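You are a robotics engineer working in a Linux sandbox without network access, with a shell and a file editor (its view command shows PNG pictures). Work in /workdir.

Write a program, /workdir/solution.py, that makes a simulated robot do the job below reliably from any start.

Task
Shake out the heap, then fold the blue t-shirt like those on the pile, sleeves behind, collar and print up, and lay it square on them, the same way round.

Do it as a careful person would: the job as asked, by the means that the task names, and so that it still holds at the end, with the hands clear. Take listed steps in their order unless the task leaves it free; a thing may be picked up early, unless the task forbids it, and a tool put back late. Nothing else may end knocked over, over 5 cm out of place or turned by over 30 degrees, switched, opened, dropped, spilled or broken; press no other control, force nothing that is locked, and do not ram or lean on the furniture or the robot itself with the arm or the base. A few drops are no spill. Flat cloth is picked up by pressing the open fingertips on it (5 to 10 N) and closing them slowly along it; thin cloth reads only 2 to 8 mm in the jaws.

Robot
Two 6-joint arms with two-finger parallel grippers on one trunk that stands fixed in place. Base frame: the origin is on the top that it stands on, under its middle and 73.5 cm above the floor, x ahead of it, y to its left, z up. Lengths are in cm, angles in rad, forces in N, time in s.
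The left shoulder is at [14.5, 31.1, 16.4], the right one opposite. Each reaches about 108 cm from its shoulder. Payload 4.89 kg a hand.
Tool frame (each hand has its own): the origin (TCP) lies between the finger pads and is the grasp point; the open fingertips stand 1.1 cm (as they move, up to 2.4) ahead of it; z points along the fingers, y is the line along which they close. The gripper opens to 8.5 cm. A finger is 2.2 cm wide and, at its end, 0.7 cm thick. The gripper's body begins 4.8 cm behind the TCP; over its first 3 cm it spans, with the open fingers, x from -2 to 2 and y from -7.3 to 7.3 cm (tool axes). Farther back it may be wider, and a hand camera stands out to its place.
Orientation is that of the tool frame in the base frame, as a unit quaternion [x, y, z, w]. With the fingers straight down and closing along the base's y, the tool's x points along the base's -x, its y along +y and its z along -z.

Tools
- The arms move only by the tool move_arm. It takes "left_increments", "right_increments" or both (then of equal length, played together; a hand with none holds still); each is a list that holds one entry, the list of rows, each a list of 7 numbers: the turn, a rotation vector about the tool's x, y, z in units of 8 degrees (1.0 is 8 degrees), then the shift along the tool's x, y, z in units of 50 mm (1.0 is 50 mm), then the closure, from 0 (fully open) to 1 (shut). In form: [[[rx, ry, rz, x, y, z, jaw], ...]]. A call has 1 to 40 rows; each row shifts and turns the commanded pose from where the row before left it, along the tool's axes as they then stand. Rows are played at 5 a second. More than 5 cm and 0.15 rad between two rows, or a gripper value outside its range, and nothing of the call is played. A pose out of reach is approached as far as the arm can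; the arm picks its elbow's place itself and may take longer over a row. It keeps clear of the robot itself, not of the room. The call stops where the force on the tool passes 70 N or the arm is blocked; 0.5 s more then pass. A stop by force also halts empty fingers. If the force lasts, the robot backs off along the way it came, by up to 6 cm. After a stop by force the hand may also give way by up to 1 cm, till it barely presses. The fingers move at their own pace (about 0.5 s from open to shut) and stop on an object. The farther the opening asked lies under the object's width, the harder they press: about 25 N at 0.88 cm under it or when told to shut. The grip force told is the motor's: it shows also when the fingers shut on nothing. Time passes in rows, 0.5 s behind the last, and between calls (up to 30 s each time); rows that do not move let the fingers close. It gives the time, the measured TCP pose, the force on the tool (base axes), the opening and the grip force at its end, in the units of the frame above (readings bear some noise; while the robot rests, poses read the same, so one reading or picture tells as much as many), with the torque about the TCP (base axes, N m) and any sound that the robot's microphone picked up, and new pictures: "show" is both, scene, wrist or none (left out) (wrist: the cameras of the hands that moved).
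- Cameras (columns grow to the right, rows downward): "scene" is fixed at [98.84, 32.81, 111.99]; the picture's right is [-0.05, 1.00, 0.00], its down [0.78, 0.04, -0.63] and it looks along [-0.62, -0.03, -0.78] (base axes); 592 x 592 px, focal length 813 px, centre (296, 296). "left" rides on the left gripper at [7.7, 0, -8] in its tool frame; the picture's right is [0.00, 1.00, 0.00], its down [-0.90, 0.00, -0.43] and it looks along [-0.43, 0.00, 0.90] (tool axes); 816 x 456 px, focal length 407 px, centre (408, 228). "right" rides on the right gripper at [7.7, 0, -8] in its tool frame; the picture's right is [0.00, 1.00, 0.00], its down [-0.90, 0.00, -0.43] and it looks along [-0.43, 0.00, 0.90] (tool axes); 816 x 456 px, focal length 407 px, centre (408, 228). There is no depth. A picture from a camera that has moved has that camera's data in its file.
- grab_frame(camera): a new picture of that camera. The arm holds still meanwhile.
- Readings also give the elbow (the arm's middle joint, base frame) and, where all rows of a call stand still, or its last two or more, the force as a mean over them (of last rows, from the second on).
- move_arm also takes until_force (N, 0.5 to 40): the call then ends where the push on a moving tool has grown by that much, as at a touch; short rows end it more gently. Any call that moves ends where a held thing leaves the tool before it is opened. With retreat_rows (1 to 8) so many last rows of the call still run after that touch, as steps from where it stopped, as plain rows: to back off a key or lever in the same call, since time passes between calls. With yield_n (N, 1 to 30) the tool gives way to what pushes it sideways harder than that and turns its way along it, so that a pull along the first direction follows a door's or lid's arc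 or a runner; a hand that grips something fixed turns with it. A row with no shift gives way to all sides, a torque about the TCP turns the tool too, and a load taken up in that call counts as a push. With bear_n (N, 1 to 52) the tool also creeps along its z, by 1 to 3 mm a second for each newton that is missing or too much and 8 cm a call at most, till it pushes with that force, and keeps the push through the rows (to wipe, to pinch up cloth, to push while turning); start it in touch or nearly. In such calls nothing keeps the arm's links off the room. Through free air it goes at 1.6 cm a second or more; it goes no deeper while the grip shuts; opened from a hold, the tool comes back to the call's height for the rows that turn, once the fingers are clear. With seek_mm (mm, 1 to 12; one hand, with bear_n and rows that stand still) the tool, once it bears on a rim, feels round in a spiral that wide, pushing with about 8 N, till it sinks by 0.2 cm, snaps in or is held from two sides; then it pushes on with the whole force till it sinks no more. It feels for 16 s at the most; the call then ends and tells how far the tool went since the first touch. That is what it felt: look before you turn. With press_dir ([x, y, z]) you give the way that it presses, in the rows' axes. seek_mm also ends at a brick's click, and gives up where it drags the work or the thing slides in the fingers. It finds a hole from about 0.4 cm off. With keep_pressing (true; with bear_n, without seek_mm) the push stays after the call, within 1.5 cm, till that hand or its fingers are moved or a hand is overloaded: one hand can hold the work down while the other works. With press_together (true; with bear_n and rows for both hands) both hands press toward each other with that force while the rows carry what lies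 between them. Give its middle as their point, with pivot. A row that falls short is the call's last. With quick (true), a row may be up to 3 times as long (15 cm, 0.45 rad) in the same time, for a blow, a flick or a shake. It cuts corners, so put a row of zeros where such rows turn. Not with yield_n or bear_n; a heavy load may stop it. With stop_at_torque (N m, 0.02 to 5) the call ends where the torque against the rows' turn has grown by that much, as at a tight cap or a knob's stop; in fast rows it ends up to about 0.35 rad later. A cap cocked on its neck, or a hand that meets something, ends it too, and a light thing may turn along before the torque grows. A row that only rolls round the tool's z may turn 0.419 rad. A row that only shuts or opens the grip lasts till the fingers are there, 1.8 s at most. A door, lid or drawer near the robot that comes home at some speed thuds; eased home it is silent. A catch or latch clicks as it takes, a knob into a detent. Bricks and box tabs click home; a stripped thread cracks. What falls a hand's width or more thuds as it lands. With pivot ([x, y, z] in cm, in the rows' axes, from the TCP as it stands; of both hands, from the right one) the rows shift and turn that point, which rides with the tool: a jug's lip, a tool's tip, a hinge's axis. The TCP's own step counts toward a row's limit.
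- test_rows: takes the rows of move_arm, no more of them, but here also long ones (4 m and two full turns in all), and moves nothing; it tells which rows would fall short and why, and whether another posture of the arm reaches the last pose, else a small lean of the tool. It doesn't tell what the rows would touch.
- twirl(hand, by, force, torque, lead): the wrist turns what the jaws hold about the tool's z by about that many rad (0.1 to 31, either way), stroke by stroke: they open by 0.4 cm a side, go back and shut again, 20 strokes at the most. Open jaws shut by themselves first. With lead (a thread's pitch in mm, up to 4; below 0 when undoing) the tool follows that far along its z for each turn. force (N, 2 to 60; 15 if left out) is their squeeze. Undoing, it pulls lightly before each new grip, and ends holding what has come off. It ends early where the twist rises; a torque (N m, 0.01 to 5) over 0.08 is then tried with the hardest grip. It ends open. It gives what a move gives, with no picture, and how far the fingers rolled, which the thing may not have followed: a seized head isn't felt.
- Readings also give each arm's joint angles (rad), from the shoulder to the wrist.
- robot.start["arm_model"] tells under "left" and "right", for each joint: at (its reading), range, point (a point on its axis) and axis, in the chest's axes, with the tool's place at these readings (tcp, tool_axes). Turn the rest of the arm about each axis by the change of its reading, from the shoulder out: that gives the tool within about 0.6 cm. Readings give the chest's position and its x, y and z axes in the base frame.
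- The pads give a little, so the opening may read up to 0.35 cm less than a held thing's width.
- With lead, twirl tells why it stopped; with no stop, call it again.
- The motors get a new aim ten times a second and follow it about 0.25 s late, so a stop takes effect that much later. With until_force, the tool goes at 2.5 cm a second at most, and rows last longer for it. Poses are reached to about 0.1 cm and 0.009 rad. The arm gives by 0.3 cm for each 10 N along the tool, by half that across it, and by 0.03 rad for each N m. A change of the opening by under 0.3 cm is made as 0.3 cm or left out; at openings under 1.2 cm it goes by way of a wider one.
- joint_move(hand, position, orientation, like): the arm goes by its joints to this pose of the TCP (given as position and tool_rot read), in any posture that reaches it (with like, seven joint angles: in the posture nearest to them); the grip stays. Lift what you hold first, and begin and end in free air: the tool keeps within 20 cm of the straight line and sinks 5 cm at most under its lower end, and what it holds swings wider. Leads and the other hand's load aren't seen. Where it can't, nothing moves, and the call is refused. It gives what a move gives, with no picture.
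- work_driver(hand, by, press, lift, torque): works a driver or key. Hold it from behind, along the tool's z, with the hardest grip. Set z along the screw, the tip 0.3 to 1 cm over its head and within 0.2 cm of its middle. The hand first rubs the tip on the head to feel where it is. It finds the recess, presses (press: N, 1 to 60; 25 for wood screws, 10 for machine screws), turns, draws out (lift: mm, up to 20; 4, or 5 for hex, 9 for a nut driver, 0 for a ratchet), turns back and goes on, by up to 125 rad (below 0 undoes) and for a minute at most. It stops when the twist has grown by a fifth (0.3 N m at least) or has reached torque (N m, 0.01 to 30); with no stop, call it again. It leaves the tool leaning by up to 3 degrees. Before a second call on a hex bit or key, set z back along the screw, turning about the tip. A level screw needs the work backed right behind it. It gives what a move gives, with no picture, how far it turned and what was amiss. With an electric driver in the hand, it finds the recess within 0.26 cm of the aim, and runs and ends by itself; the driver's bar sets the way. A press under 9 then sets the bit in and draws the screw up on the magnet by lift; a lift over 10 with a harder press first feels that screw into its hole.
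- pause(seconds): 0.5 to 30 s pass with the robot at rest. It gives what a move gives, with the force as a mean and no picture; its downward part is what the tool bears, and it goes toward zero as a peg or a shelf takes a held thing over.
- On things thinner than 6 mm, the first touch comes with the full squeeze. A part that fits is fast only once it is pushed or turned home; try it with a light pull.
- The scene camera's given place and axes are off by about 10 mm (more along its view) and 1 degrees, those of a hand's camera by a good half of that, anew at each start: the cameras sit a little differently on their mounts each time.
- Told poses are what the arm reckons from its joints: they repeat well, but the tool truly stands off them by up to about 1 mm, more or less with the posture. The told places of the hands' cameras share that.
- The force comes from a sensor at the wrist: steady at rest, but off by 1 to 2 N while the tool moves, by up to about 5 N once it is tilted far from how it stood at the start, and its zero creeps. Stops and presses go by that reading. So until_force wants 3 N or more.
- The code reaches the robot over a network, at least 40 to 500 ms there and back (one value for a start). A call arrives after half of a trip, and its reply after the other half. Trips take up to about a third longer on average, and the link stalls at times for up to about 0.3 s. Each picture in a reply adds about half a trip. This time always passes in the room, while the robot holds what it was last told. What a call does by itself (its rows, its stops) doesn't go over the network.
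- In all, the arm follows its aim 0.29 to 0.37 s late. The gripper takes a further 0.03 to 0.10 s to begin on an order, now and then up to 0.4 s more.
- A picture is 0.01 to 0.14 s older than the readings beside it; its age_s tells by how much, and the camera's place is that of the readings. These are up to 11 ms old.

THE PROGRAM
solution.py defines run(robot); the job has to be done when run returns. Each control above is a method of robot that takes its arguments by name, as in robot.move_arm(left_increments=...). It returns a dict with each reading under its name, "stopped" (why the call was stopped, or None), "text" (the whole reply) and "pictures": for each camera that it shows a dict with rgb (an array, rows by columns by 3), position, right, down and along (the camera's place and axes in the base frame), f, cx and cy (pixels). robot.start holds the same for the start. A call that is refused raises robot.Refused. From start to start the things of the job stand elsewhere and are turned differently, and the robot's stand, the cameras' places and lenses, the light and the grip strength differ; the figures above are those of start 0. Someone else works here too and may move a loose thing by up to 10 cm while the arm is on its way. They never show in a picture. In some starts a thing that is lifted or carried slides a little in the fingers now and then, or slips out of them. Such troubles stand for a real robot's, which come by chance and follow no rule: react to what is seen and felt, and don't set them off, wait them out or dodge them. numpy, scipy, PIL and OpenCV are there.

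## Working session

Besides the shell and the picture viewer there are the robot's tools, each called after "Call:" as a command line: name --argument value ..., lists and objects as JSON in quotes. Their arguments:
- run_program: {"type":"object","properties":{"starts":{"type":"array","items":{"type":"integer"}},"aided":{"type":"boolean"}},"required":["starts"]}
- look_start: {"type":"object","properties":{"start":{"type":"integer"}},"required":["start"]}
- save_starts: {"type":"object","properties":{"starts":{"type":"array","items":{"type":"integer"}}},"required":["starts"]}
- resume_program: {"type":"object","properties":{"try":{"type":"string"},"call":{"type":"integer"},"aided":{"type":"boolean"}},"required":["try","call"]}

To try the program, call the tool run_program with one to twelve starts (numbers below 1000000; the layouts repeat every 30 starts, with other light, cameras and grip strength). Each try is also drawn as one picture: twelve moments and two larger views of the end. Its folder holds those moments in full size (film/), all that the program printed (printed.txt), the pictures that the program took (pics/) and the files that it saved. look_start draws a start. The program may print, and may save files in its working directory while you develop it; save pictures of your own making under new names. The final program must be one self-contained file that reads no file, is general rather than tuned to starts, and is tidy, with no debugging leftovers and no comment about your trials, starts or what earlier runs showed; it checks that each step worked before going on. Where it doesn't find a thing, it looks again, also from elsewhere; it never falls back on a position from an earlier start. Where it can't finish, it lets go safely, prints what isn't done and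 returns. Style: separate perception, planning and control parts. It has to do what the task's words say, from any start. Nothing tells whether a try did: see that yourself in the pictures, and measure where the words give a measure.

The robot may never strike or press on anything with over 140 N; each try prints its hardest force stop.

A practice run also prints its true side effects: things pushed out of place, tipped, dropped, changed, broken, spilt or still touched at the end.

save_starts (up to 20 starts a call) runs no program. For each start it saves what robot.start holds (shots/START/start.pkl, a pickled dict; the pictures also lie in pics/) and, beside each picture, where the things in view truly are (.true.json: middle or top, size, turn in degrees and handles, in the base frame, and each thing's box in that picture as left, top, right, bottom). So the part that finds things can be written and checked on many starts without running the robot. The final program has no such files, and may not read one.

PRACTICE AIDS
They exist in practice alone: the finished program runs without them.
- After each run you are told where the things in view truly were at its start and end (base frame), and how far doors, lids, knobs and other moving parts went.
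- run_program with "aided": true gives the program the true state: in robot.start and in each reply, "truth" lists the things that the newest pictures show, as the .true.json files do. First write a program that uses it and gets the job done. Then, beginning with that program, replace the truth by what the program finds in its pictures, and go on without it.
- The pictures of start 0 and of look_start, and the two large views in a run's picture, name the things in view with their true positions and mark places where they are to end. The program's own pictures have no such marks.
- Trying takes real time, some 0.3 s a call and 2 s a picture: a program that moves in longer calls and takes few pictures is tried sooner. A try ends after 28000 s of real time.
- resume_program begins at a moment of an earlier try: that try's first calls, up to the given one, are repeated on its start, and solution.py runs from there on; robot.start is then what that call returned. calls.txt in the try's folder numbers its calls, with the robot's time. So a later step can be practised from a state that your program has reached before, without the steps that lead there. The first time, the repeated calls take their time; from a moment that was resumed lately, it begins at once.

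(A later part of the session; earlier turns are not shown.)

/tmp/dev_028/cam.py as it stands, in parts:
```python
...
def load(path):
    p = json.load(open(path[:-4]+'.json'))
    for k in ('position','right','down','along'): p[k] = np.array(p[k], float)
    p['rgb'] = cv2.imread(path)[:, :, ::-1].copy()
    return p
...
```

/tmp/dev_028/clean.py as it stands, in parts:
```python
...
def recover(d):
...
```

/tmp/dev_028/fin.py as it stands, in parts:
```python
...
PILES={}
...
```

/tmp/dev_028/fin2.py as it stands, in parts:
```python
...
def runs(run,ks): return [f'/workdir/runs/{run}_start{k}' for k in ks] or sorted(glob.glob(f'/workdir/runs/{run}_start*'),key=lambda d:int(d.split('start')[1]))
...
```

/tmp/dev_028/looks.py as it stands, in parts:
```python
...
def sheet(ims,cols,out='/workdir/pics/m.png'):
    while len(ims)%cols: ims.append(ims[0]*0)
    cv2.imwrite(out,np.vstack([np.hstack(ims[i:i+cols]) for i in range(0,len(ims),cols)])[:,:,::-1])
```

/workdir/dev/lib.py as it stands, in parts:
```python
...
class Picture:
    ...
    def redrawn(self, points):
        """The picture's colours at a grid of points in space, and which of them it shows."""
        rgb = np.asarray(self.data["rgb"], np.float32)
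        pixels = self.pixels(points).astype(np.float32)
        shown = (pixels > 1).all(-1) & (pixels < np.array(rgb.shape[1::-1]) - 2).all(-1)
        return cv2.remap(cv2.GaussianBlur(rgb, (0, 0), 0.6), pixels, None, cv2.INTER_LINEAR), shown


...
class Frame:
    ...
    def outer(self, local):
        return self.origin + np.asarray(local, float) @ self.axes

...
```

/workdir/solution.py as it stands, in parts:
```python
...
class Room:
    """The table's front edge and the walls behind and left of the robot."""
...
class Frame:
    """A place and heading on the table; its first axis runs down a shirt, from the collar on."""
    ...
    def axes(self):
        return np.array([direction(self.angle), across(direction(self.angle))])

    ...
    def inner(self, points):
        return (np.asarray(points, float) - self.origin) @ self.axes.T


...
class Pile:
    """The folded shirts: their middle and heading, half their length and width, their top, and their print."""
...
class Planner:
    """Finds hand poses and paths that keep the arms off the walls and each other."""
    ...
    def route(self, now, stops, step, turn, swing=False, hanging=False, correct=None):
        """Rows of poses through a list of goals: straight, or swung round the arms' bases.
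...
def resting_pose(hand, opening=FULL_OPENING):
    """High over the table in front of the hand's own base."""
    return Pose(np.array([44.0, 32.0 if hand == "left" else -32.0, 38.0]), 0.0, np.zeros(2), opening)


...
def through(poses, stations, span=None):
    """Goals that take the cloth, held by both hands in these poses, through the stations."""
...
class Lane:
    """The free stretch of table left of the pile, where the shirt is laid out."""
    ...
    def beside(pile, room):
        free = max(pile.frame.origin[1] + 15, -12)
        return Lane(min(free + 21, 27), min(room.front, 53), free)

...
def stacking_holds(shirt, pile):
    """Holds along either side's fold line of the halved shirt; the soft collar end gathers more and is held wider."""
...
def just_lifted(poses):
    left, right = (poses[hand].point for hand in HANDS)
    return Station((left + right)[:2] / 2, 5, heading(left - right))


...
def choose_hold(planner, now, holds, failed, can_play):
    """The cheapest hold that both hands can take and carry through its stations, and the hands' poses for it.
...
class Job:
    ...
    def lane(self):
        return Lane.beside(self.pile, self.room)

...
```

```bash
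cd /workdir; cat > /tmp/leans.py <<'E'
import sys,os; sys.path[:0]=['/workdir','/workdir/dev','/tmp']; os.chdir('/tmp')
import solution as S, numpy as np
from fin import PILES
from functools import partial
PILES.setdefault(21,dict(centre=[32.5,-21,3],yaw=80))
class Sh:
    def __init__(s,lane,pile): s.frame=S.Frame(np.array([lane.front-4.5-11,lane.y-1]),0.0); s.p=pile
    def reach(s,d,l,w): return -11.0 if w[0]<0 else 12.2
def plan(k,show=True):
    room=S.Room(57.5,55,-24) if k in (20,27) else S.Room(52.5,73,-24)
    pile=S.Pile(S.Frame(np.array(PILES[k]['centre'][:2]),(PILES[k]['yaw']-90)*S.DEG),np.array([11.45,9.45]),4.6,None)
    P=S.Planner(room); lane=S.Lane.beside(pile,room)
    now={h:S.resting_pose(h) for h in S.HANDS}
    hold,poses=S.choose_hold(P,now,S.stacking_holds(Sh(lane,pile),pile),[],lambda p:True)
    span=np.linalg.norm(hold.left-hold.right)+1; F=pile.frame; out=[]
    for st,c in (([S.just_lifted(poses),hold.stations[0]],None),(hold.stations[1:3],None),(hold.stations[3:5],partial(S.keep_hanging_line,F.axes[1])),(hold.stations[5:],partial(S.keep_pinched_line,F.axes[1]))):
        paths=P.route(poses,S.through(poses,st,span),hanging=True,correct=c,**(S.GENTLE if c else S.CAREFUL))
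        poses={h:paths[h][-1] for h in S.HANDS}
        if c:
            n=len(paths['left']); idx=np.linspace(0,n-1,5).round().astype(int)
            for h in S.HANDS:
                out.append(h[0]+' '+' '.join('(%5.1f %5.1f %4.1f|%3.0f %3.0f)'%(*F.inner(paths[h][i].point[:2]),paths[h][i].point[2],*(F.axes@paths[h][i].lean/S.DEG)) for i in idx))
    print(k,PILES[k]['centre'],PILES[k]['yaw']); print('\n'.join(out[:2]))
if __name__=='__main__':
    for a in sys.argv[1:]: plan(int(a))
E
time python3 /tmp/leans.py 2 4 15 9 0 14 28 29 6 13 1 7 10 12 17 18 3 5 8 20 21 23 25 27; cat /tmp/m028.txt
```

```text
2 [28.5, -9.3, 3.7] 81.0
l (-10.7   5.7 41.1|  0   0) (-10.6   3.6 37.3|  0   0) (-10.6  -0.2 33.3|  0   0) (-10.6  -5.2 27.8|  2 -10) (-10.6  -9.0 23.9|  2 -10)
r (  9.7   4.9 41.1|  0   0) (  9.7   1.9 37.3|  0   0) (  9.7  -2.0 33.3|  0   0) (  9.7  -6.9 27.9|  0   0) (  9.7 -10.8 23.9|  0   0)
4 [28.8, -14.2, 3.7] 105.0
l (  9.7   5.2 41.8| -3   1) (  9.7   4.8 39.9|-10   3) (  9.7  -0.3 34.7|-28   8) (  9.7  -5.5 29.5|-39  10) (  9.7 -10.7 23.9|-41   1)
r (-10.7   5.6 41.8| -3 -11) (-10.6   6.6 39.7| -5 -19) (-10.6   1.5 34.6|-14 -17) (-10.6  -3.7 29.4|-24 -14) (-10.6  -8.9 23.8|-24 -14)
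15 [28.9, -13.1, 3.7] 109.0
l (  9.7   5.0 41.5|  0   0) (  9.7   3.3 38.6| -5   2) (  9.7  -1.8 33.2|-19   7) (  9.7  -5.5 29.3|-16  15) (  9.7 -10.8 23.8|-16  16)
r (-10.7   5.6 41.5| -2  -7) (-10.6   5.1 38.6| -8  -8) (-10.6   0.0 33.2|-16 -16) (-10.6  -3.7 29.1|-19 -25) (-10.6  -9.0 23.6|-19 -25)
9 [30.2, -15.3, 3.7] 110.0
l (  9.7   5.3 42.2| -5   2) (  9.7   4.8 39.9| -9   3) (  9.7  -0.4 34.7|-19   7) (  9.7  -5.7 29.4|-28  10) (  9.7 -11.0 23.9|-28  10)
r (-10.7   5.5 42.2| -5 -13) (-10.6   6.6 39.7| -7 -19) (-10.6   1.4 34.6|-16 -16) (-10.6  -3.9 29.4|-26 -12) (-10.6  -9.2 23.8|-26 -12)
0 [29.4, -18.4, 3.7] 68.0
l (  9.7   4.9 41.4| -6  -2) (  9.7   3.2 38.4| -9  -4) (  9.7  -0.7 33.6|-15 -17) (  9.7  -4.4 29.2|-23 -20) (  9.7  -9.6 23.7|-24 -21)
r (-10.7   5.7 41.4|  0   0) (-10.6   5.0 38.4|  2  -5) (-10.6   1.1 33.6| -4 -16) (-10.6  -2.6 29.0|  2 -31) (-10.6  -7.8 23.3| -7 -35)
14 [30.4, -22.5, 3.7] 100.0
l (  9.7   5.4 42.1|-19  -6) (  9.7   4.9 40.5|-21  -4) (  9.7   2.4 37.3|-42 -13) (  9.7  -4.1 30.6|-43 -13) (  9.7 -10.6 23.8|-43 -13)
r (-10.7   5.6 42.0| -4 -25) (-10.7   6.2 40.5|-17 -12) (-10.6   4.2 37.4|-31  -5) (-10.6  -2.3 30.6|-31  -5) (-10.6  -8.8 23.9|-31  -5)
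28 [33.5, -7.7, 3.7] 74.0
l (-10.7   5.7 41.1|  0   0) (-10.6   3.6 37.2|  0   0) (-10.6  -0.2 33.2|  0   0) (-10.6  -5.4 27.9|  0   0) (-10.6  -9.3 23.9|  0   0)
r (  9.7   4.9 41.1|  0   0) (  9.7   1.8 37.2|  0   0) (  9.7  -2.0 33.2|  0   0) (  9.7  -7.2 27.9|  0   0) (  9.7 -11.0 23.9|  0   0)
29 [32.0, -23.2, 3.7] 78.0
l (  9.7   5.5 42.2|-11 -17) (  9.7   5.4 40.2|-15 -23) (  9.7   1.6 35.6|-25 -26) (  9.7  -4.5 28.6|-33 -38) (  9.7  -9.6 23.3|-33 -38)
r (-10.7   5.6 42.2| -8  -7) (-10.7   6.8 40.4| -7 -12) (-10.6   3.4 35.8|-17 -14) (-10.6  -2.7 29.1|-27 -16) (-10.6  -7.9 23.8|-27 -16)
6 [33.6, -15.8, 3.7] 93.0
l (  9.7   5.4 42.2| -9   0) (  9.7   4.7 39.9|-10   1) (  9.7  -0.4 34.6|-20   1) (  9.7  -5.5 29.2|-20   1) (  9.7 -10.6 23.9|-20   1)
r (-10.7   5.5 42.2| -0  -5) (-10.6   6.4 39.9| -1 -10) (-10.6   1.3 34.6|-10  -9) (-10.6  -3.7 29.0|-11 -19) (-10.6  -8.8 23.7|-21 -19)
13 [33.4, -18.7, 3.7] 96.0
l (  9.7   5.3 42.2| -5   1) (  9.7   4.9 39.9|-11  -9) (  9.7  -0.0 34.5|-21  -8) (  9.7  -5.2 29.2|-21  -8) (  9.7 -10.4 23.9|-21  -8)
r (-10.7   5.5 42.1| -2 -15) (-10.6   6.7 39.9| -1 -10) (-10.6   1.7 34.4|-12 -19) (-10.6  -3.4 29.1|-22 -18) (-10.6  -8.6 23.8|-22 -18)
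1 [34.3, -25.3, 3.7] 78.0
l (-10.7   5.7 41.3|  6   1) (-10.6   5.2 38.5|  2 -10) (-10.6   0.0 33.2|  2 -10) (-10.6  -3.9 29.2|  2 -10) (-10.6  -9.0 23.9|  2 -10)
r (  9.7   4.9 41.3|  0   0) (  9.7   3.4 38.6|  0   0) (  9.7  -1.8 33.2|  0   0) (  9.7  -5.6 29.2|  0   0) (  9.7 -10.8 23.9|  0   0)
7 [31.7, -25.7, 3.7] 76.0
l (-10.7   5.7 41.4|  1  -6) (-10.6   5.2 38.5|  2 -10) (-10.6   0.0 33.2|  2 -10) (-10.6  -3.9 29.2|  2 -10) (-10.6  -9.0 23.9|  2 -10)
r (  9.7   4.9 41.4|  0   0) (  9.7   3.4 38.6|  0   0) (  9.7  -1.8 33.2|  0   0) (  9.7  -5.6 29.2|  0   0) (  9.7 -10.8 23.9|  0   0)
10 [31.9, -12.0, 3.7] 89.0
l (  9.7   4.9 41.4| -6  -0) (  9.7   3.1 38.4|-10  -0) (  9.7  -1.0 34.0|-12  -0) (  9.7  -5.0 29.7|-20  -0) (  9.7 -10.5 23.9|-20  -0)
r (-10.7   5.7 41.4|  0   0) (-10.6   4.9 38.4|  0  -6) (-10.6   0.8 34.0| -2 -10) (-10.6  -3.2 29.5|-10 -19) (-10.6  -8.7 23.7|-10 -20)
12 [34.4, -11.3, 3.7] 81.0
l (  9.7   4.9 41.4| -6  -1) (  9.7   3.2 38.6|-10  -2) (  9.7  -2.0 33.2|-15  -2) (  9.7  -5.7 29.2|-30  -5) (  9.7 -10.8 23.9|-30  -5)
r (-10.7   5.7 41.4|  0   0) (-10.6   4.9 38.6|  0   0) (-10.6  -0.2 33.2| -5  -1) (-10.6  -3.9 29.2|-20  -3) (-10.6  -9.1 23.9|-20  -3)
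17 [35.1, -23.5, 3.7] 80.0
l (-10.7   5.7 41.4|  6   1) (-10.6   4.9 38.6| 10   2) (-10.6  -0.3 33.2| 10   2) (-10.6  -4.2 29.2| 10   2) (-10.6  -9.3 23.9| 10   2)
r (  9.7   4.9 41.4|  0   0) (  9.7   3.1 38.6|  0   0) (  9.7  -2.1 33.2|  0   0) (  9.7  -5.9 29.2|  0   0) (  9.7 -11.1 23.9|  0   0)
18 [31.1, -9.9, 3.7] 110.0
l (  9.7   4.9 41.1|  0   0) (  9.7   1.9 37.0| -1   0) (  9.7  -2.1 33.2|-14   5) (  9.7  -7.3 28.0|-28  10) (  9.7 -11.2 23.9|-28  10)
r (-10.7   5.7 41.1|  0   0) (-10.6   3.7 37.0| -4  -9) (-10.6  -0.3 33.2|-13  -6) (-10.6  -5.5 28.0|-22  -3) (-10.6  -9.5 23.9|-22  -3)
3 [30.6, -7.6, 3.7] 95.0
l (-10.7   5.6 41.5|  7   6) (-10.6   4.9 38.6| 10  -1) (-10.6  -0.2 33.2| 10  -1) (-10.6  -4.1 29.2| 10  -1) (-10.6  -9.2 23.9| 10  -1)
r (  9.7   5.0 41.5|  0   0) (  9.7   3.1 38.6|  0   0) (  9.7  -2.0 33.2|  0   0) (  9.7  -5.9 29.2|  0   0) (  9.7 -11.0 23.9|  0   0)
5 [31.8, -22.2, 3.7] 106.0
l (  9.7   5.3 42.2|-23   2) (  9.7   5.0 40.7|-32 -12) (  9.7   2.0 37.0|-27 -23) (  9.7  -4.5 30.3|-27 -23) (  9.7 -10.9 23.7|-27 -23)
r (-10.7   5.4 42.2|-22   6) (-10.7   6.1 40.8|-26   8) (-10.6   3.8 37.1|-26  18) (-10.6  -2.7 30.4|-26  18) (-10.6  -9.1 23.8|-26  18)
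8 [30.8, -24.3, 3.7] 78.0
l (-10.7   5.7 41.4|  1  -6) (-10.6   5.2 38.5|  2 -10) (-10.6   0.0 33.2|  2 -10) (-10.6  -3.9 29.2|  2 -10) (-10.6  -9.0 23.9|  2 -10)
r (  9.7   4.9 41.4|  0   0) (  9.7   3.4 38.6|  0   0) (  9.7  -1.8 33.2|  0   0) (  9.7  -5.6 29.2|  0   0) (  9.7 -10.8 23.9|  0   0)
20 [34.5, -46.8, 3.7] 75.0
l (-10.7   5.6 42.0| 15 -22) (-10.7   6.6 40.0|  8 -24) (-10.6   3.1 35.5|  3 -30) (-10.6  -3.1 28.7|-21 -37) (-10.6  -8.3 23.3|-21 -37)
r (  9.7   5.4 42.1|  0   0) (  9.7   5.1 40.2|  0   0) (  9.7   1.3 35.9|  0   0) (  9.7  -4.9 29.3|  0   0) (  9.7 -10.1 23.9|  0   0)
21 [32.5, -21, 3] 80
l (  9.7   5.4 42.2|  0   0) (  9.7   4.9 40.0| -5  -7) (  9.7   1.5 35.9|-22 -18) (  9.7  -4.5 29.2|-35 -26) (  9.7  -9.9 23.6|-36 -27)
r (-10.7   5.5 42.1|  3 -15) (-10.6   6.6 40.0|  2 -10) (-10.6   3.3 36.0|-12 -12) (-10.6  -2.7 29.4|-27 -15) (-10.6  -8.2 23.8|-28 -15)
23 [32.7, -23.5, 3.7] 62.0
l (-10.7   5.7 41.1|  0   0) (-10.6   3.6 37.3|  0   0) (-10.6  -0.1 33.1|  5  -9) (-10.6  -5.2 27.8|  5  -9) (-10.6  -9.0 23.9|  5  -9)
r (  9.7   4.9 41.1|  0   0) (  9.7   1.9 37.3|  0   0) (  9.7  -1.9 33.2|  0   0) (  9.7  -7.0 27.9|  0   0) (  9.7 -10.8 23.9|  0   0)
25 [33.3, -12.9, 3.7] 105.0
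l (  9.7   5.3 42.2| -5   1) (  9.7   1.9 37.1|-10   2) (  9.7  -1.2 33.8|-22  -4) (  9.7  -5.1 29.5|-22  -4) (  9.7 -10.5 23.9|-22  -4)
r (-10.7   5.5 42.2| -1  -5) (-10.6   3.7 37.1| -3 -10) (-10.6   0.6 33.8|-12  -7) (-10.6  -3.3 29.4|-15 -16) (-10.6  -8.7 23.8|-15 -17)
27 [35.0, -41.3, 3.7] 120.0
l (-10.7   5.6 42.1| -4 -35) (-10.7   6.5 40.5| -3 -33) (-10.6   3.3 35.2|-11 -40) (-10.6  -2.9 28.5|-25 -43) (-10.6  -8.1 23.1|-25 -43)
r (  9.7   5.4 42.2|  0   0) (  9.7   5.3 40.7|  0   0) (  9.7   1.5 35.9|  0   0) (  9.7  -4.7 29.3|  0   0) (  9.7  -9.9 23.9|  0   0)
300.143 print [-0.8  0.6] -0.7 far [-10.3 -10.8 -10.8] near [10.4 10.2  9.9] bot [10.9 11.4 11.2] top [-11.1 -10.8 -11.8] hmax 9.1 over [1.2 1.5][0.2 1. ] it bulges
300.336 print [-1.6  0.1] -0.9 far [-10.3 -10.5 -10.6] near [10.1 10.2  9.9] bot [11.4 11.5 12. ] top [-11.1 -11.4 -11.9] hmax 8.6 over [1.1 1.2][0.9 1.2] None
303.142 print [-1.4 -0. ] -1.4 far [ -9.9 -10.5 -10.4] near [9.5 9.3 9.1] bot [10.9 10.8 10.5] top [-11.8 -11.4 -12. ] hmax 7.5 over [1.5 1.3][-0.1  0.3] None
305.133 print [-1.   0.6] 1.8 far [-10.8 -10.8 -10.3] near [10.2 10.2 10.5] bot [11.2 11.5 11.2] top [-10.9 -11.2 -11.8] hmax 8.4 over [1.1 1.5][0.4 1.1] None
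308.133 print [-0.7  0.4] 1.0 far [-10.4 -10.8 -10.9] near [10.1 10.1 10. ] bot [12.1 11.3 11.1] top [-11.2 -10.6 -11.6] hmax 8.3 over [1.  1.5][1.  0.8] None
314.144 print [-0.8  0.9] -1.7 far [ -8.9 -10.3  -9.8] near [ 9.7  9.6 10. ] bot [10.3 10.7 10.5] top [ -9.5 -10.7 -11.2] hmax 9.0 over [0.7 1.3][-0.2  0.7] it bulges
314.296 print [-0.9  0.4] -0.4 far [ -9.1 -10.1  -9. ] near [9.5 9.6 9.4] bot [11.2 10.7 10.5] top [-11.4 -10.8 -11.6] hmax 8.5 over [1.5 0.9][0.  0.4] None
320.142 print [-1.3 -0.4] 0.4 far [-10.  -11.2  -9.8] near [10.1 10.1  9.5] bot [11.7 11.2 11.5] top [-12.4 -11.6 -11.7] hmax 8.7 over [1.8 1.3][0.6 0.4] None
321.124 print [-1.   0.4] 0.4 far [-9.7 -9.8 -9.6] near [9.7 9.6 9.8] bot [11.4 11.1 10.9] top [-11.  -10.7 -11.6] hmax 7.0 over [1.  0.7][0.4 0.6] None
323.145 print [-0.8  0. ] 0.3 far [ -9.7 -10.1  -9.7] near [9.3 9.3 9.4] bot [10.6 10.8 10.7] top [-11.3 -10.4 -11.6] hmax 7.9 over [1.5 0.9][-0.2  0.2] None
325.143 print [-1.2  0.4] -1.0 far [ -8.9 -10.9 -10.6] near [9.6 9.6 9.5] bot [10.9 10.7 10.6] top [-10.9 -11.4 -12.1] hmax 8.0 over [1.5 1.6][-0.1  0.5] None
327.115 print [-0.5  0.4] 5.1 far [-10.5 -10.6 -10.8] near [10.3 10.5 10.2] bot [11.6 11.2 10.9] top [-10.1 -10.4 -11.2] hmax 7.6 over [0.3 1.3][1.  1.2] None
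328.142 print [-0.8  0.5] -1.6 far [ -9.9 -10.4  -9.5] near [10.1  9.8  9.7] bot [10.6 11.  11.2] top [-11.2 -10.9 -11.8] hmax 8.7 over [1.3 1.2][0.2 1. ] it bulges
328.295 print [-0.6 -0.1] 1.6 far [-10.6 -10.9 -11. ] near [9.7 9.6 9.6] bot [12.1 11.4 11.3] top [-11.4 -10.7 -11. ] hmax 7.7 over [1.3 1.7][1.  0.5] None
329.256 print [-0.5  0.1] 0.7 far [-10.  -10.4 -10.7] near [ 9.9 10.  10.2] bot [11.1 11.1 11.2] top [-12.  -12.  -11.7] hmax 8.4 over [1.5 1.3][0.1 0.8] None
real	0m32.092s
user	0m31.852s
sys	0m0.068s
```

```bash
cd /workdir; cat /tmp/t30.py; python3 /tmp/t30.py 030 375 140 460
```

```text
import sys; sys.path.insert(0,'/workdir/dev')
from clean import *
d=runs(sys.argv[1],[sys.argv[2]])[0]; lo,hi=int(sys.argv[3]),int(sys.argv[4])
mount,pile,room,fs,P,out=recover(d); print(room,pile.frame,Lane.beside(pile,room)); ims=[]
for f,p in zip(fs,P):
    n=int(os.path.basename(f)[:3])
    if lo<=n<=hi and np.linalg.norm(p['position'][:2]-pile.frame.origin)>16:
        v=TopView(Picture(p,mount),0.6); s=find_shirt(v,pile,room)
        if s is None: print(n,'none'); continue
        m=draw(s); m[grown(s.mask,0.2)&~s.mask]=255
        for t in s.tips(): cv2.circle(m,px(t),2,(255,0,0),-1)
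        h=find_hem(s,room)
        if h: cv2.line(m,px(h[0]),px(h[1]),(255,0,255),1)
        print(n,p['position'].round(),s.centre.round(),np.ptp(s.points,axis=0).round())
        ims.append(tile(m,s,str(n),300))
sheet(ims,6)
Room(front=53.0, left=73.0, back=-24.0) Frame(origin=array([ 29.30233201, -12.9906454 ]), angle=0.3530565307565337) Lane(y=np.float64(23.00935459633103), front=53.0, beside_pile=np.float64(2.009354596331031))
Traceback (most recent call last):
  File "/tmp/t30.py", line 11, in <module>
    for t in s.tips(): cv2.circle(m,px(t),2,(255,0,0),-1)
             ~~~~~~^^
TypeError: Shirt.tips() missing 1 required positional argument: 'inset'
```

```bash
cd /workdir; sed -i 's/s.tips()/s.tips(1.0)/' /tmp/t30.py; sed -i 's/        print(n,p\[.position.\].round().*/        print(n,s.centre.round(),np.ptp(s.points,axis=0).round(),s.frame is not None,s.frame is not None and round(creases(v,s.mask,s.frame,pile),1),chest_is_smooth(s,pile),lies_flat(s,pile),h is not None)/' /tmp/t30.py; python3 /tmp/t30.py 030 375 140 460
```

```text
Room(front=53.0, left=73.0, back=-24.0) Frame(origin=array([ 29.30233201, -12.9906454 ]), angle=0.3530565307565337) Lane(y=np.float64(23.00935459633103), front=53.0, beside_pile=np.float64(2.009354596331031))
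163 [38. 15.] [27. 21.] False False False False False
166 [38. 15.] [27. 20.] False False False False False
183 [42. 19.] [29. 42.] False False False False True
198 [37. 21.] [36. 41.] True 5.2 False False False
215 [37. 20.] [33. 43.] False False False False True
217 [37. 20.] [34. 43.] False False False False True
232 [41. 22.] [33. 40.] True 2.6 False False False
249 [34. 20.] [41. 37.] False False False False True
263 [40. 19.] [29. 37.] True 1.7 False False False
279 [37. 23.] [33. 48.] False False False False True
281 [37. 23.] [33. 48.] False False False False True
296 [37. 21.] [34. 39.] True 0.0 True False False
312 [37. 22.] [32. 47.] False False False False True
314 [37. 22.] [32. 47.] False False False False True
329 [38. 22.] [34. 42.] True 2.3 True False False
345 [38. 23.] [31. 50.] False False False False True
360 [39. 23.] [32. 44.] True 0.0 False False False
376 [38. 23.] [31. 51.] False False False False True
390 [39. 22.] [31. 35.] True 0.6 False False False
406 [37. 21.] [31. 49.] False False False False True
420 [37. 22.] [34. 43.] True 0.0 True True False
432 [39. 22.] [22. 40.] True 0.0 True False False
```

View /workdir/pics/m.png

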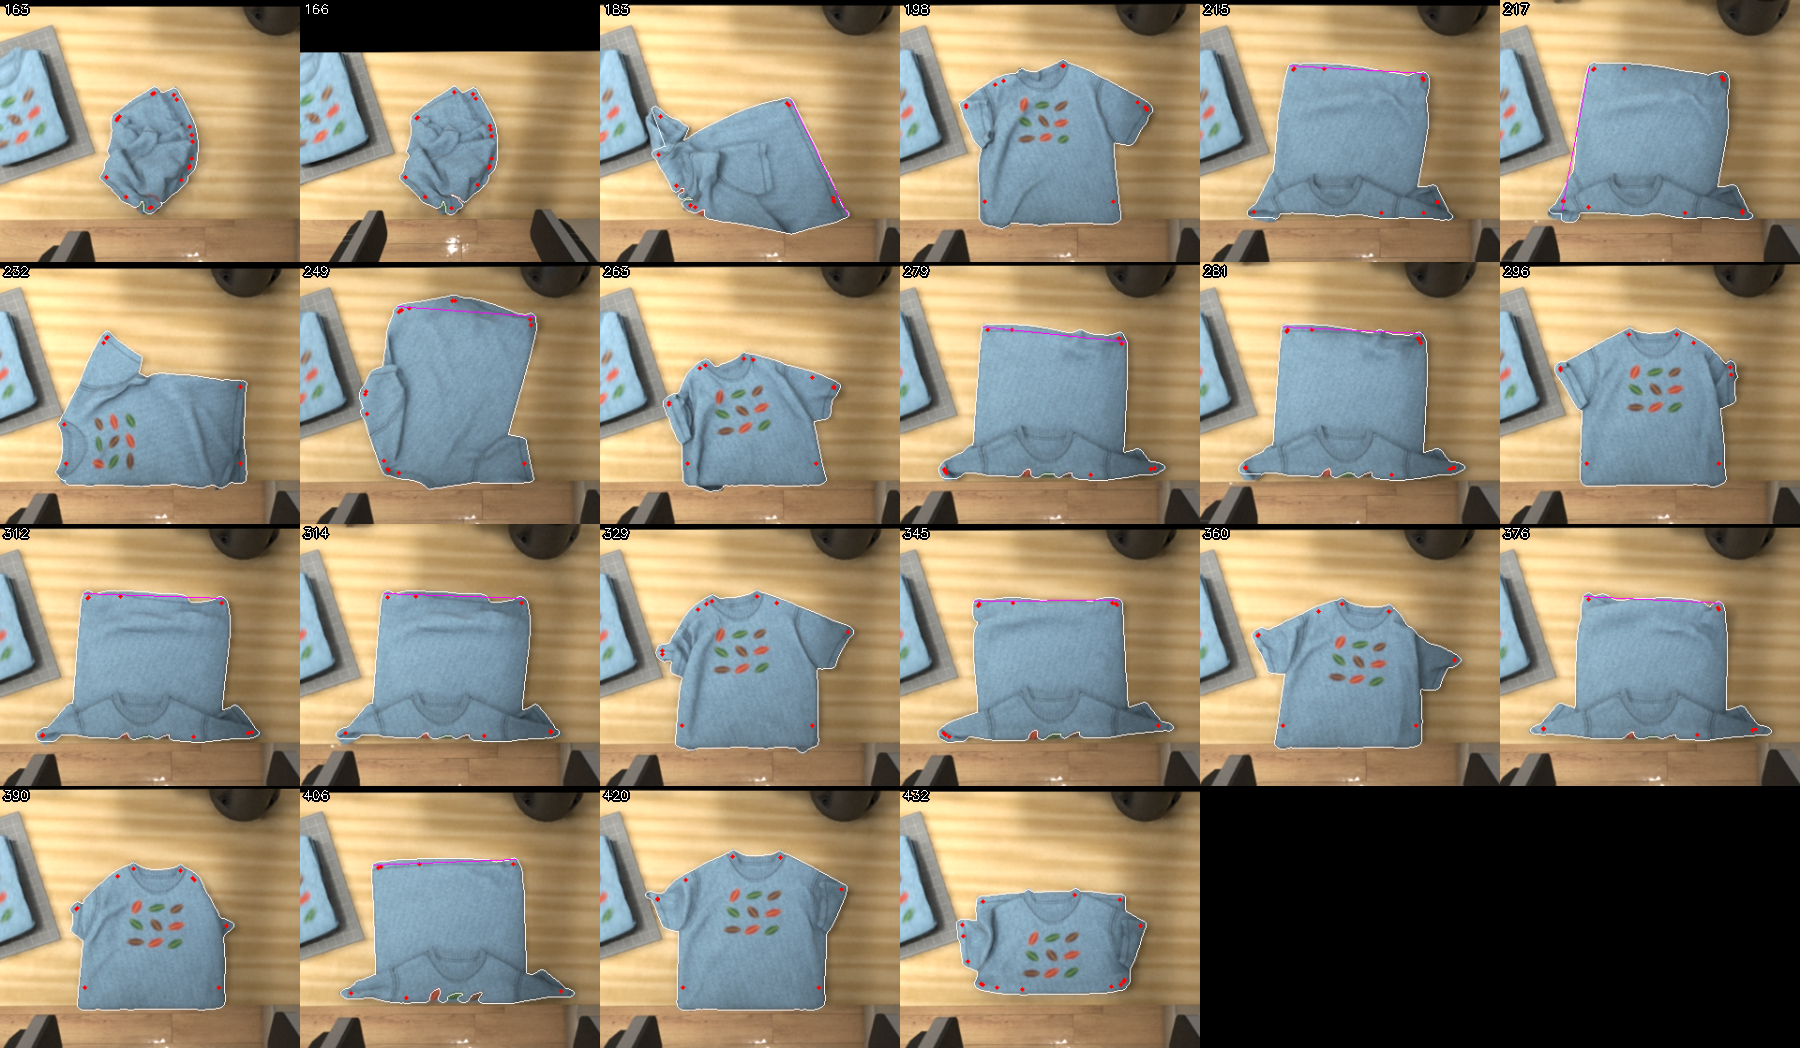

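```bash
cd /workdir; grep -o '"name": "folded blue t-shirt"[^}]*' shots/0/pics/*scene*.true.json 2>/dev/null | head -3; python3 - <<'E'
import json,glob
f=sorted(glob.glob('/workdir/shots/*/**/*scene*.true.json',recursive=True))[0]
j=json.load(open(f)); 
for t in (j if isinstance(j,list) else j.get('things',j)): print(t)
E
cat > /tmp/w.py <<'E'
import sys; sys.path.insert(0,'/workdir/dev')
from clean import *
ims=[]
for d in runs(sys.argv[1],sys.argv[2:]):
    t,pile,pics=recover(d)[-1][-1]; F=pile.frame; col=[]
    for p in (pics[0],pics[2]):
        u,v=np.meshgrid(np.arange(-14,14,0.05),np.arange(-13.5,13.5,0.05),indexing='ij')
        P=F.outer(np.dstack([u,v])); rgb,_=p.redrawn(np.dstack([P,np.full(u.shape,6.0)]))
        m=np.ascontiguousarray(np.clip((rgb-rgb.mean())*1.6+128,0,255).astype('u1'))
        for y in (-12,-11,-10,10,11,12):
            x=int(round((y+13.5)*20))
            for r in (20,140,280,420,540): cv2.line(m,(x,r-6),(x,r+6),(255,0,0) if abs(y)==11 else (255,255,0),1)
        cv2.putText(m,d.split('start')[-1],(4,16),0,0.6,(255,255,255),2); ims.append(m)
sheet(ims,4)
E
python3 /tmp/w.py 030 366 373 362 375
```

```text
"name": "folded blue t-shirt", "centre": [29.4, -18.4, 3.7], "size": [18.9, 22.9, 2.1], "yaw": 68.0, "tilt": 0, "foot_top_z": [2.7, 4.8], "box": [0, 312, 40, 436]
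{'name': 'blue t-shirt', 'centre': [25.3, 23.1, 3.0], 'corners': [[34.1, 24.5, 0.9], [25.4, 33.9, 1.1], [13.9, 19.1, 0.8], [23.5, 13.6, 0.3]], 'top_z': 9.8, 'own_corners': [[24.5, 30.2, 0.2], [25.1, 24.7, 0.1], [15.1, 19.5, 0.1], [32.8, 29.1, 0.1]], 'lies_open': 0.2, 'neck': [22.6, 14.5, 0.4], 'box': [199, 313, 323, 418]}
{'name': 'folded blue t-shirt', 'centre': [29.4, -18.4, 3.7], 'size': [18.9, 22.9, 2.1], 'yaw': 68.0, 'tilt': 0, 'foot_top_z': [2.7, 4.8], 'box': [0, 312, 40, 436]}
```

View /workdir/pics/m.png

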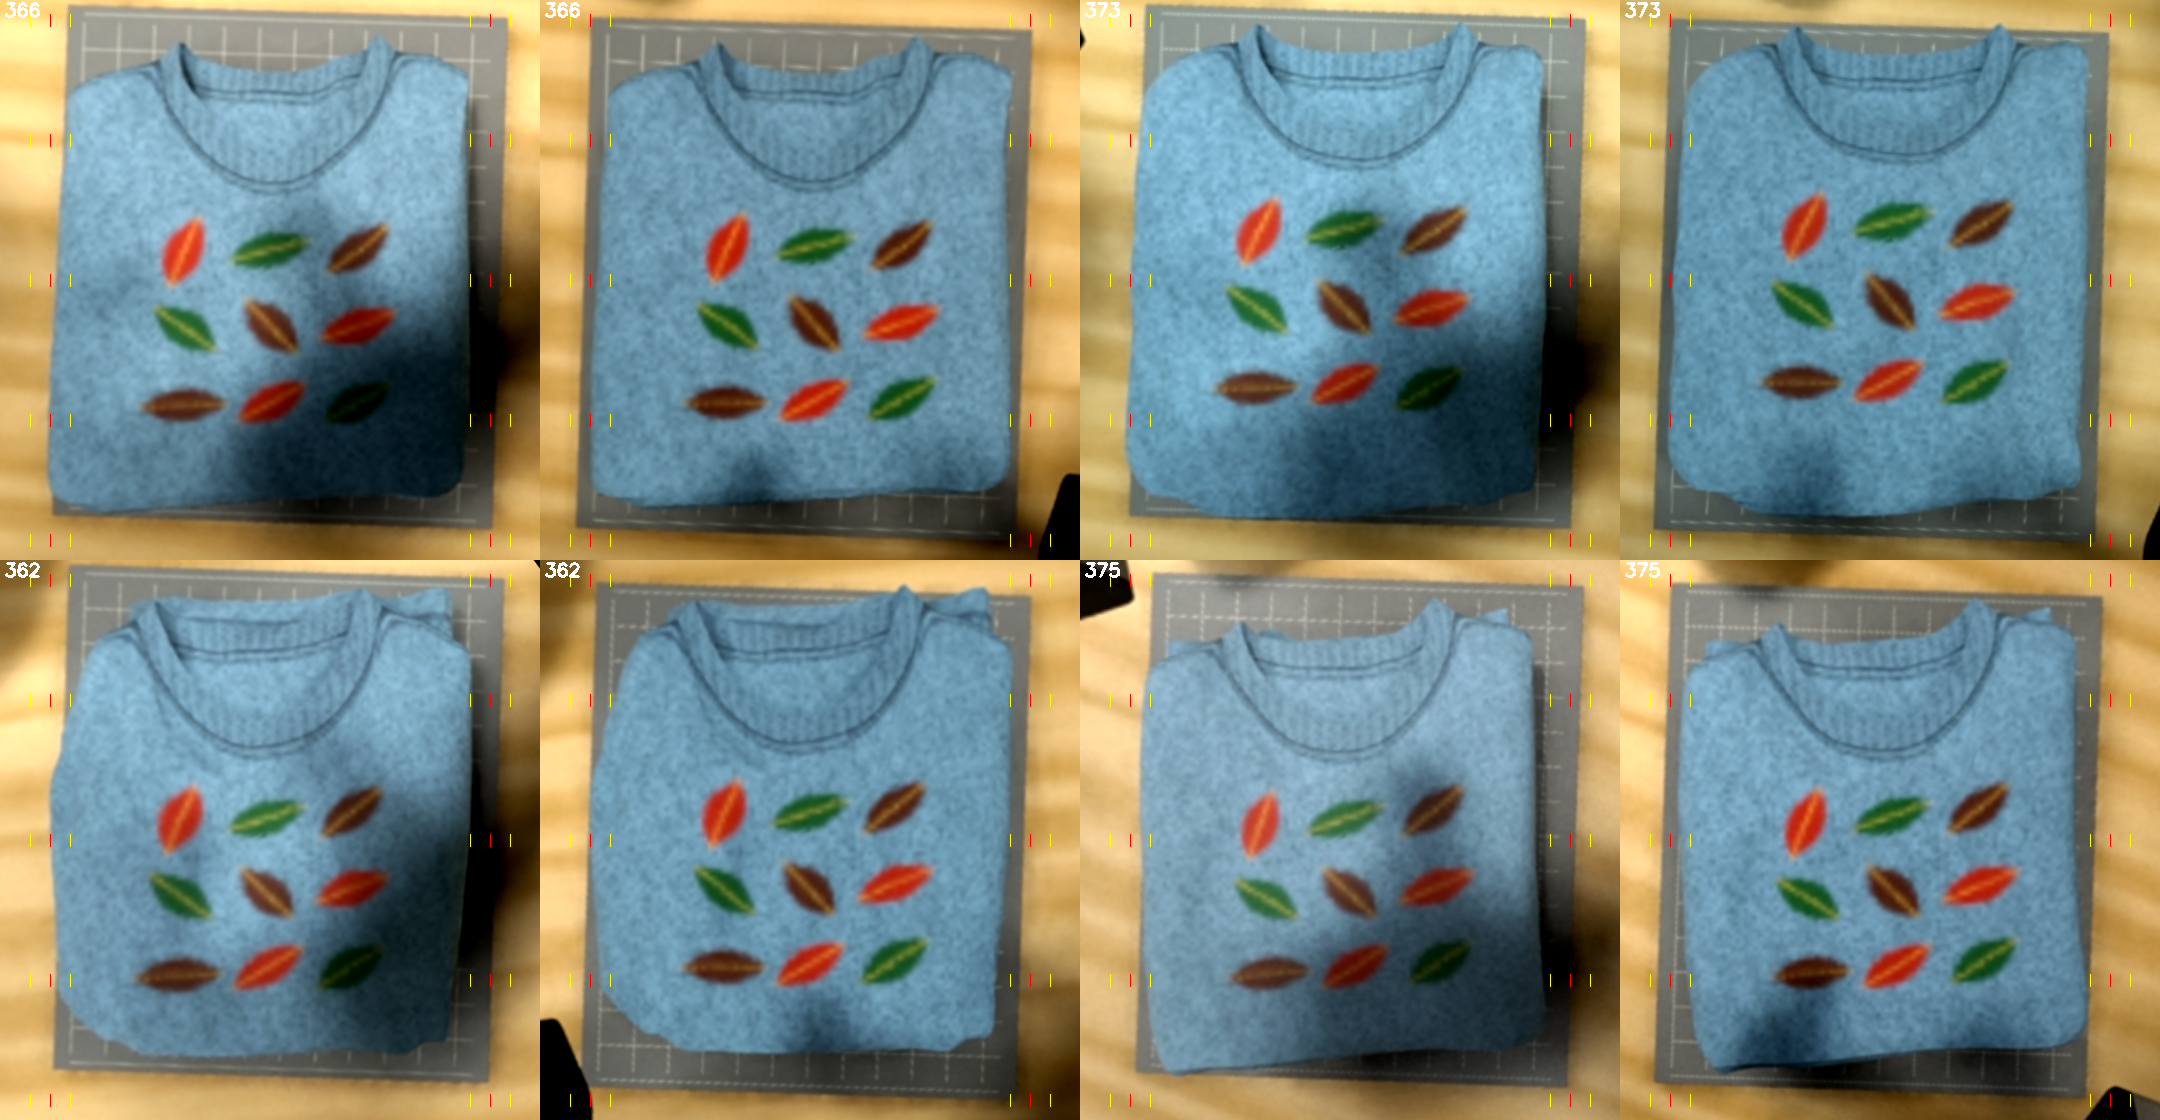

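```bash
cd /workdir; cmp solution.py runs/030_start378/solution.py && cmp solution.py runs/028_start300/solution.py && echo "same file as in both runs"; python3 -m py_compile solution.py && echo compiles; grep -nE "open\(|pickle|truth|imwrite|np\.save" solution.py
```

```text
same file as in both runs
compiles
```

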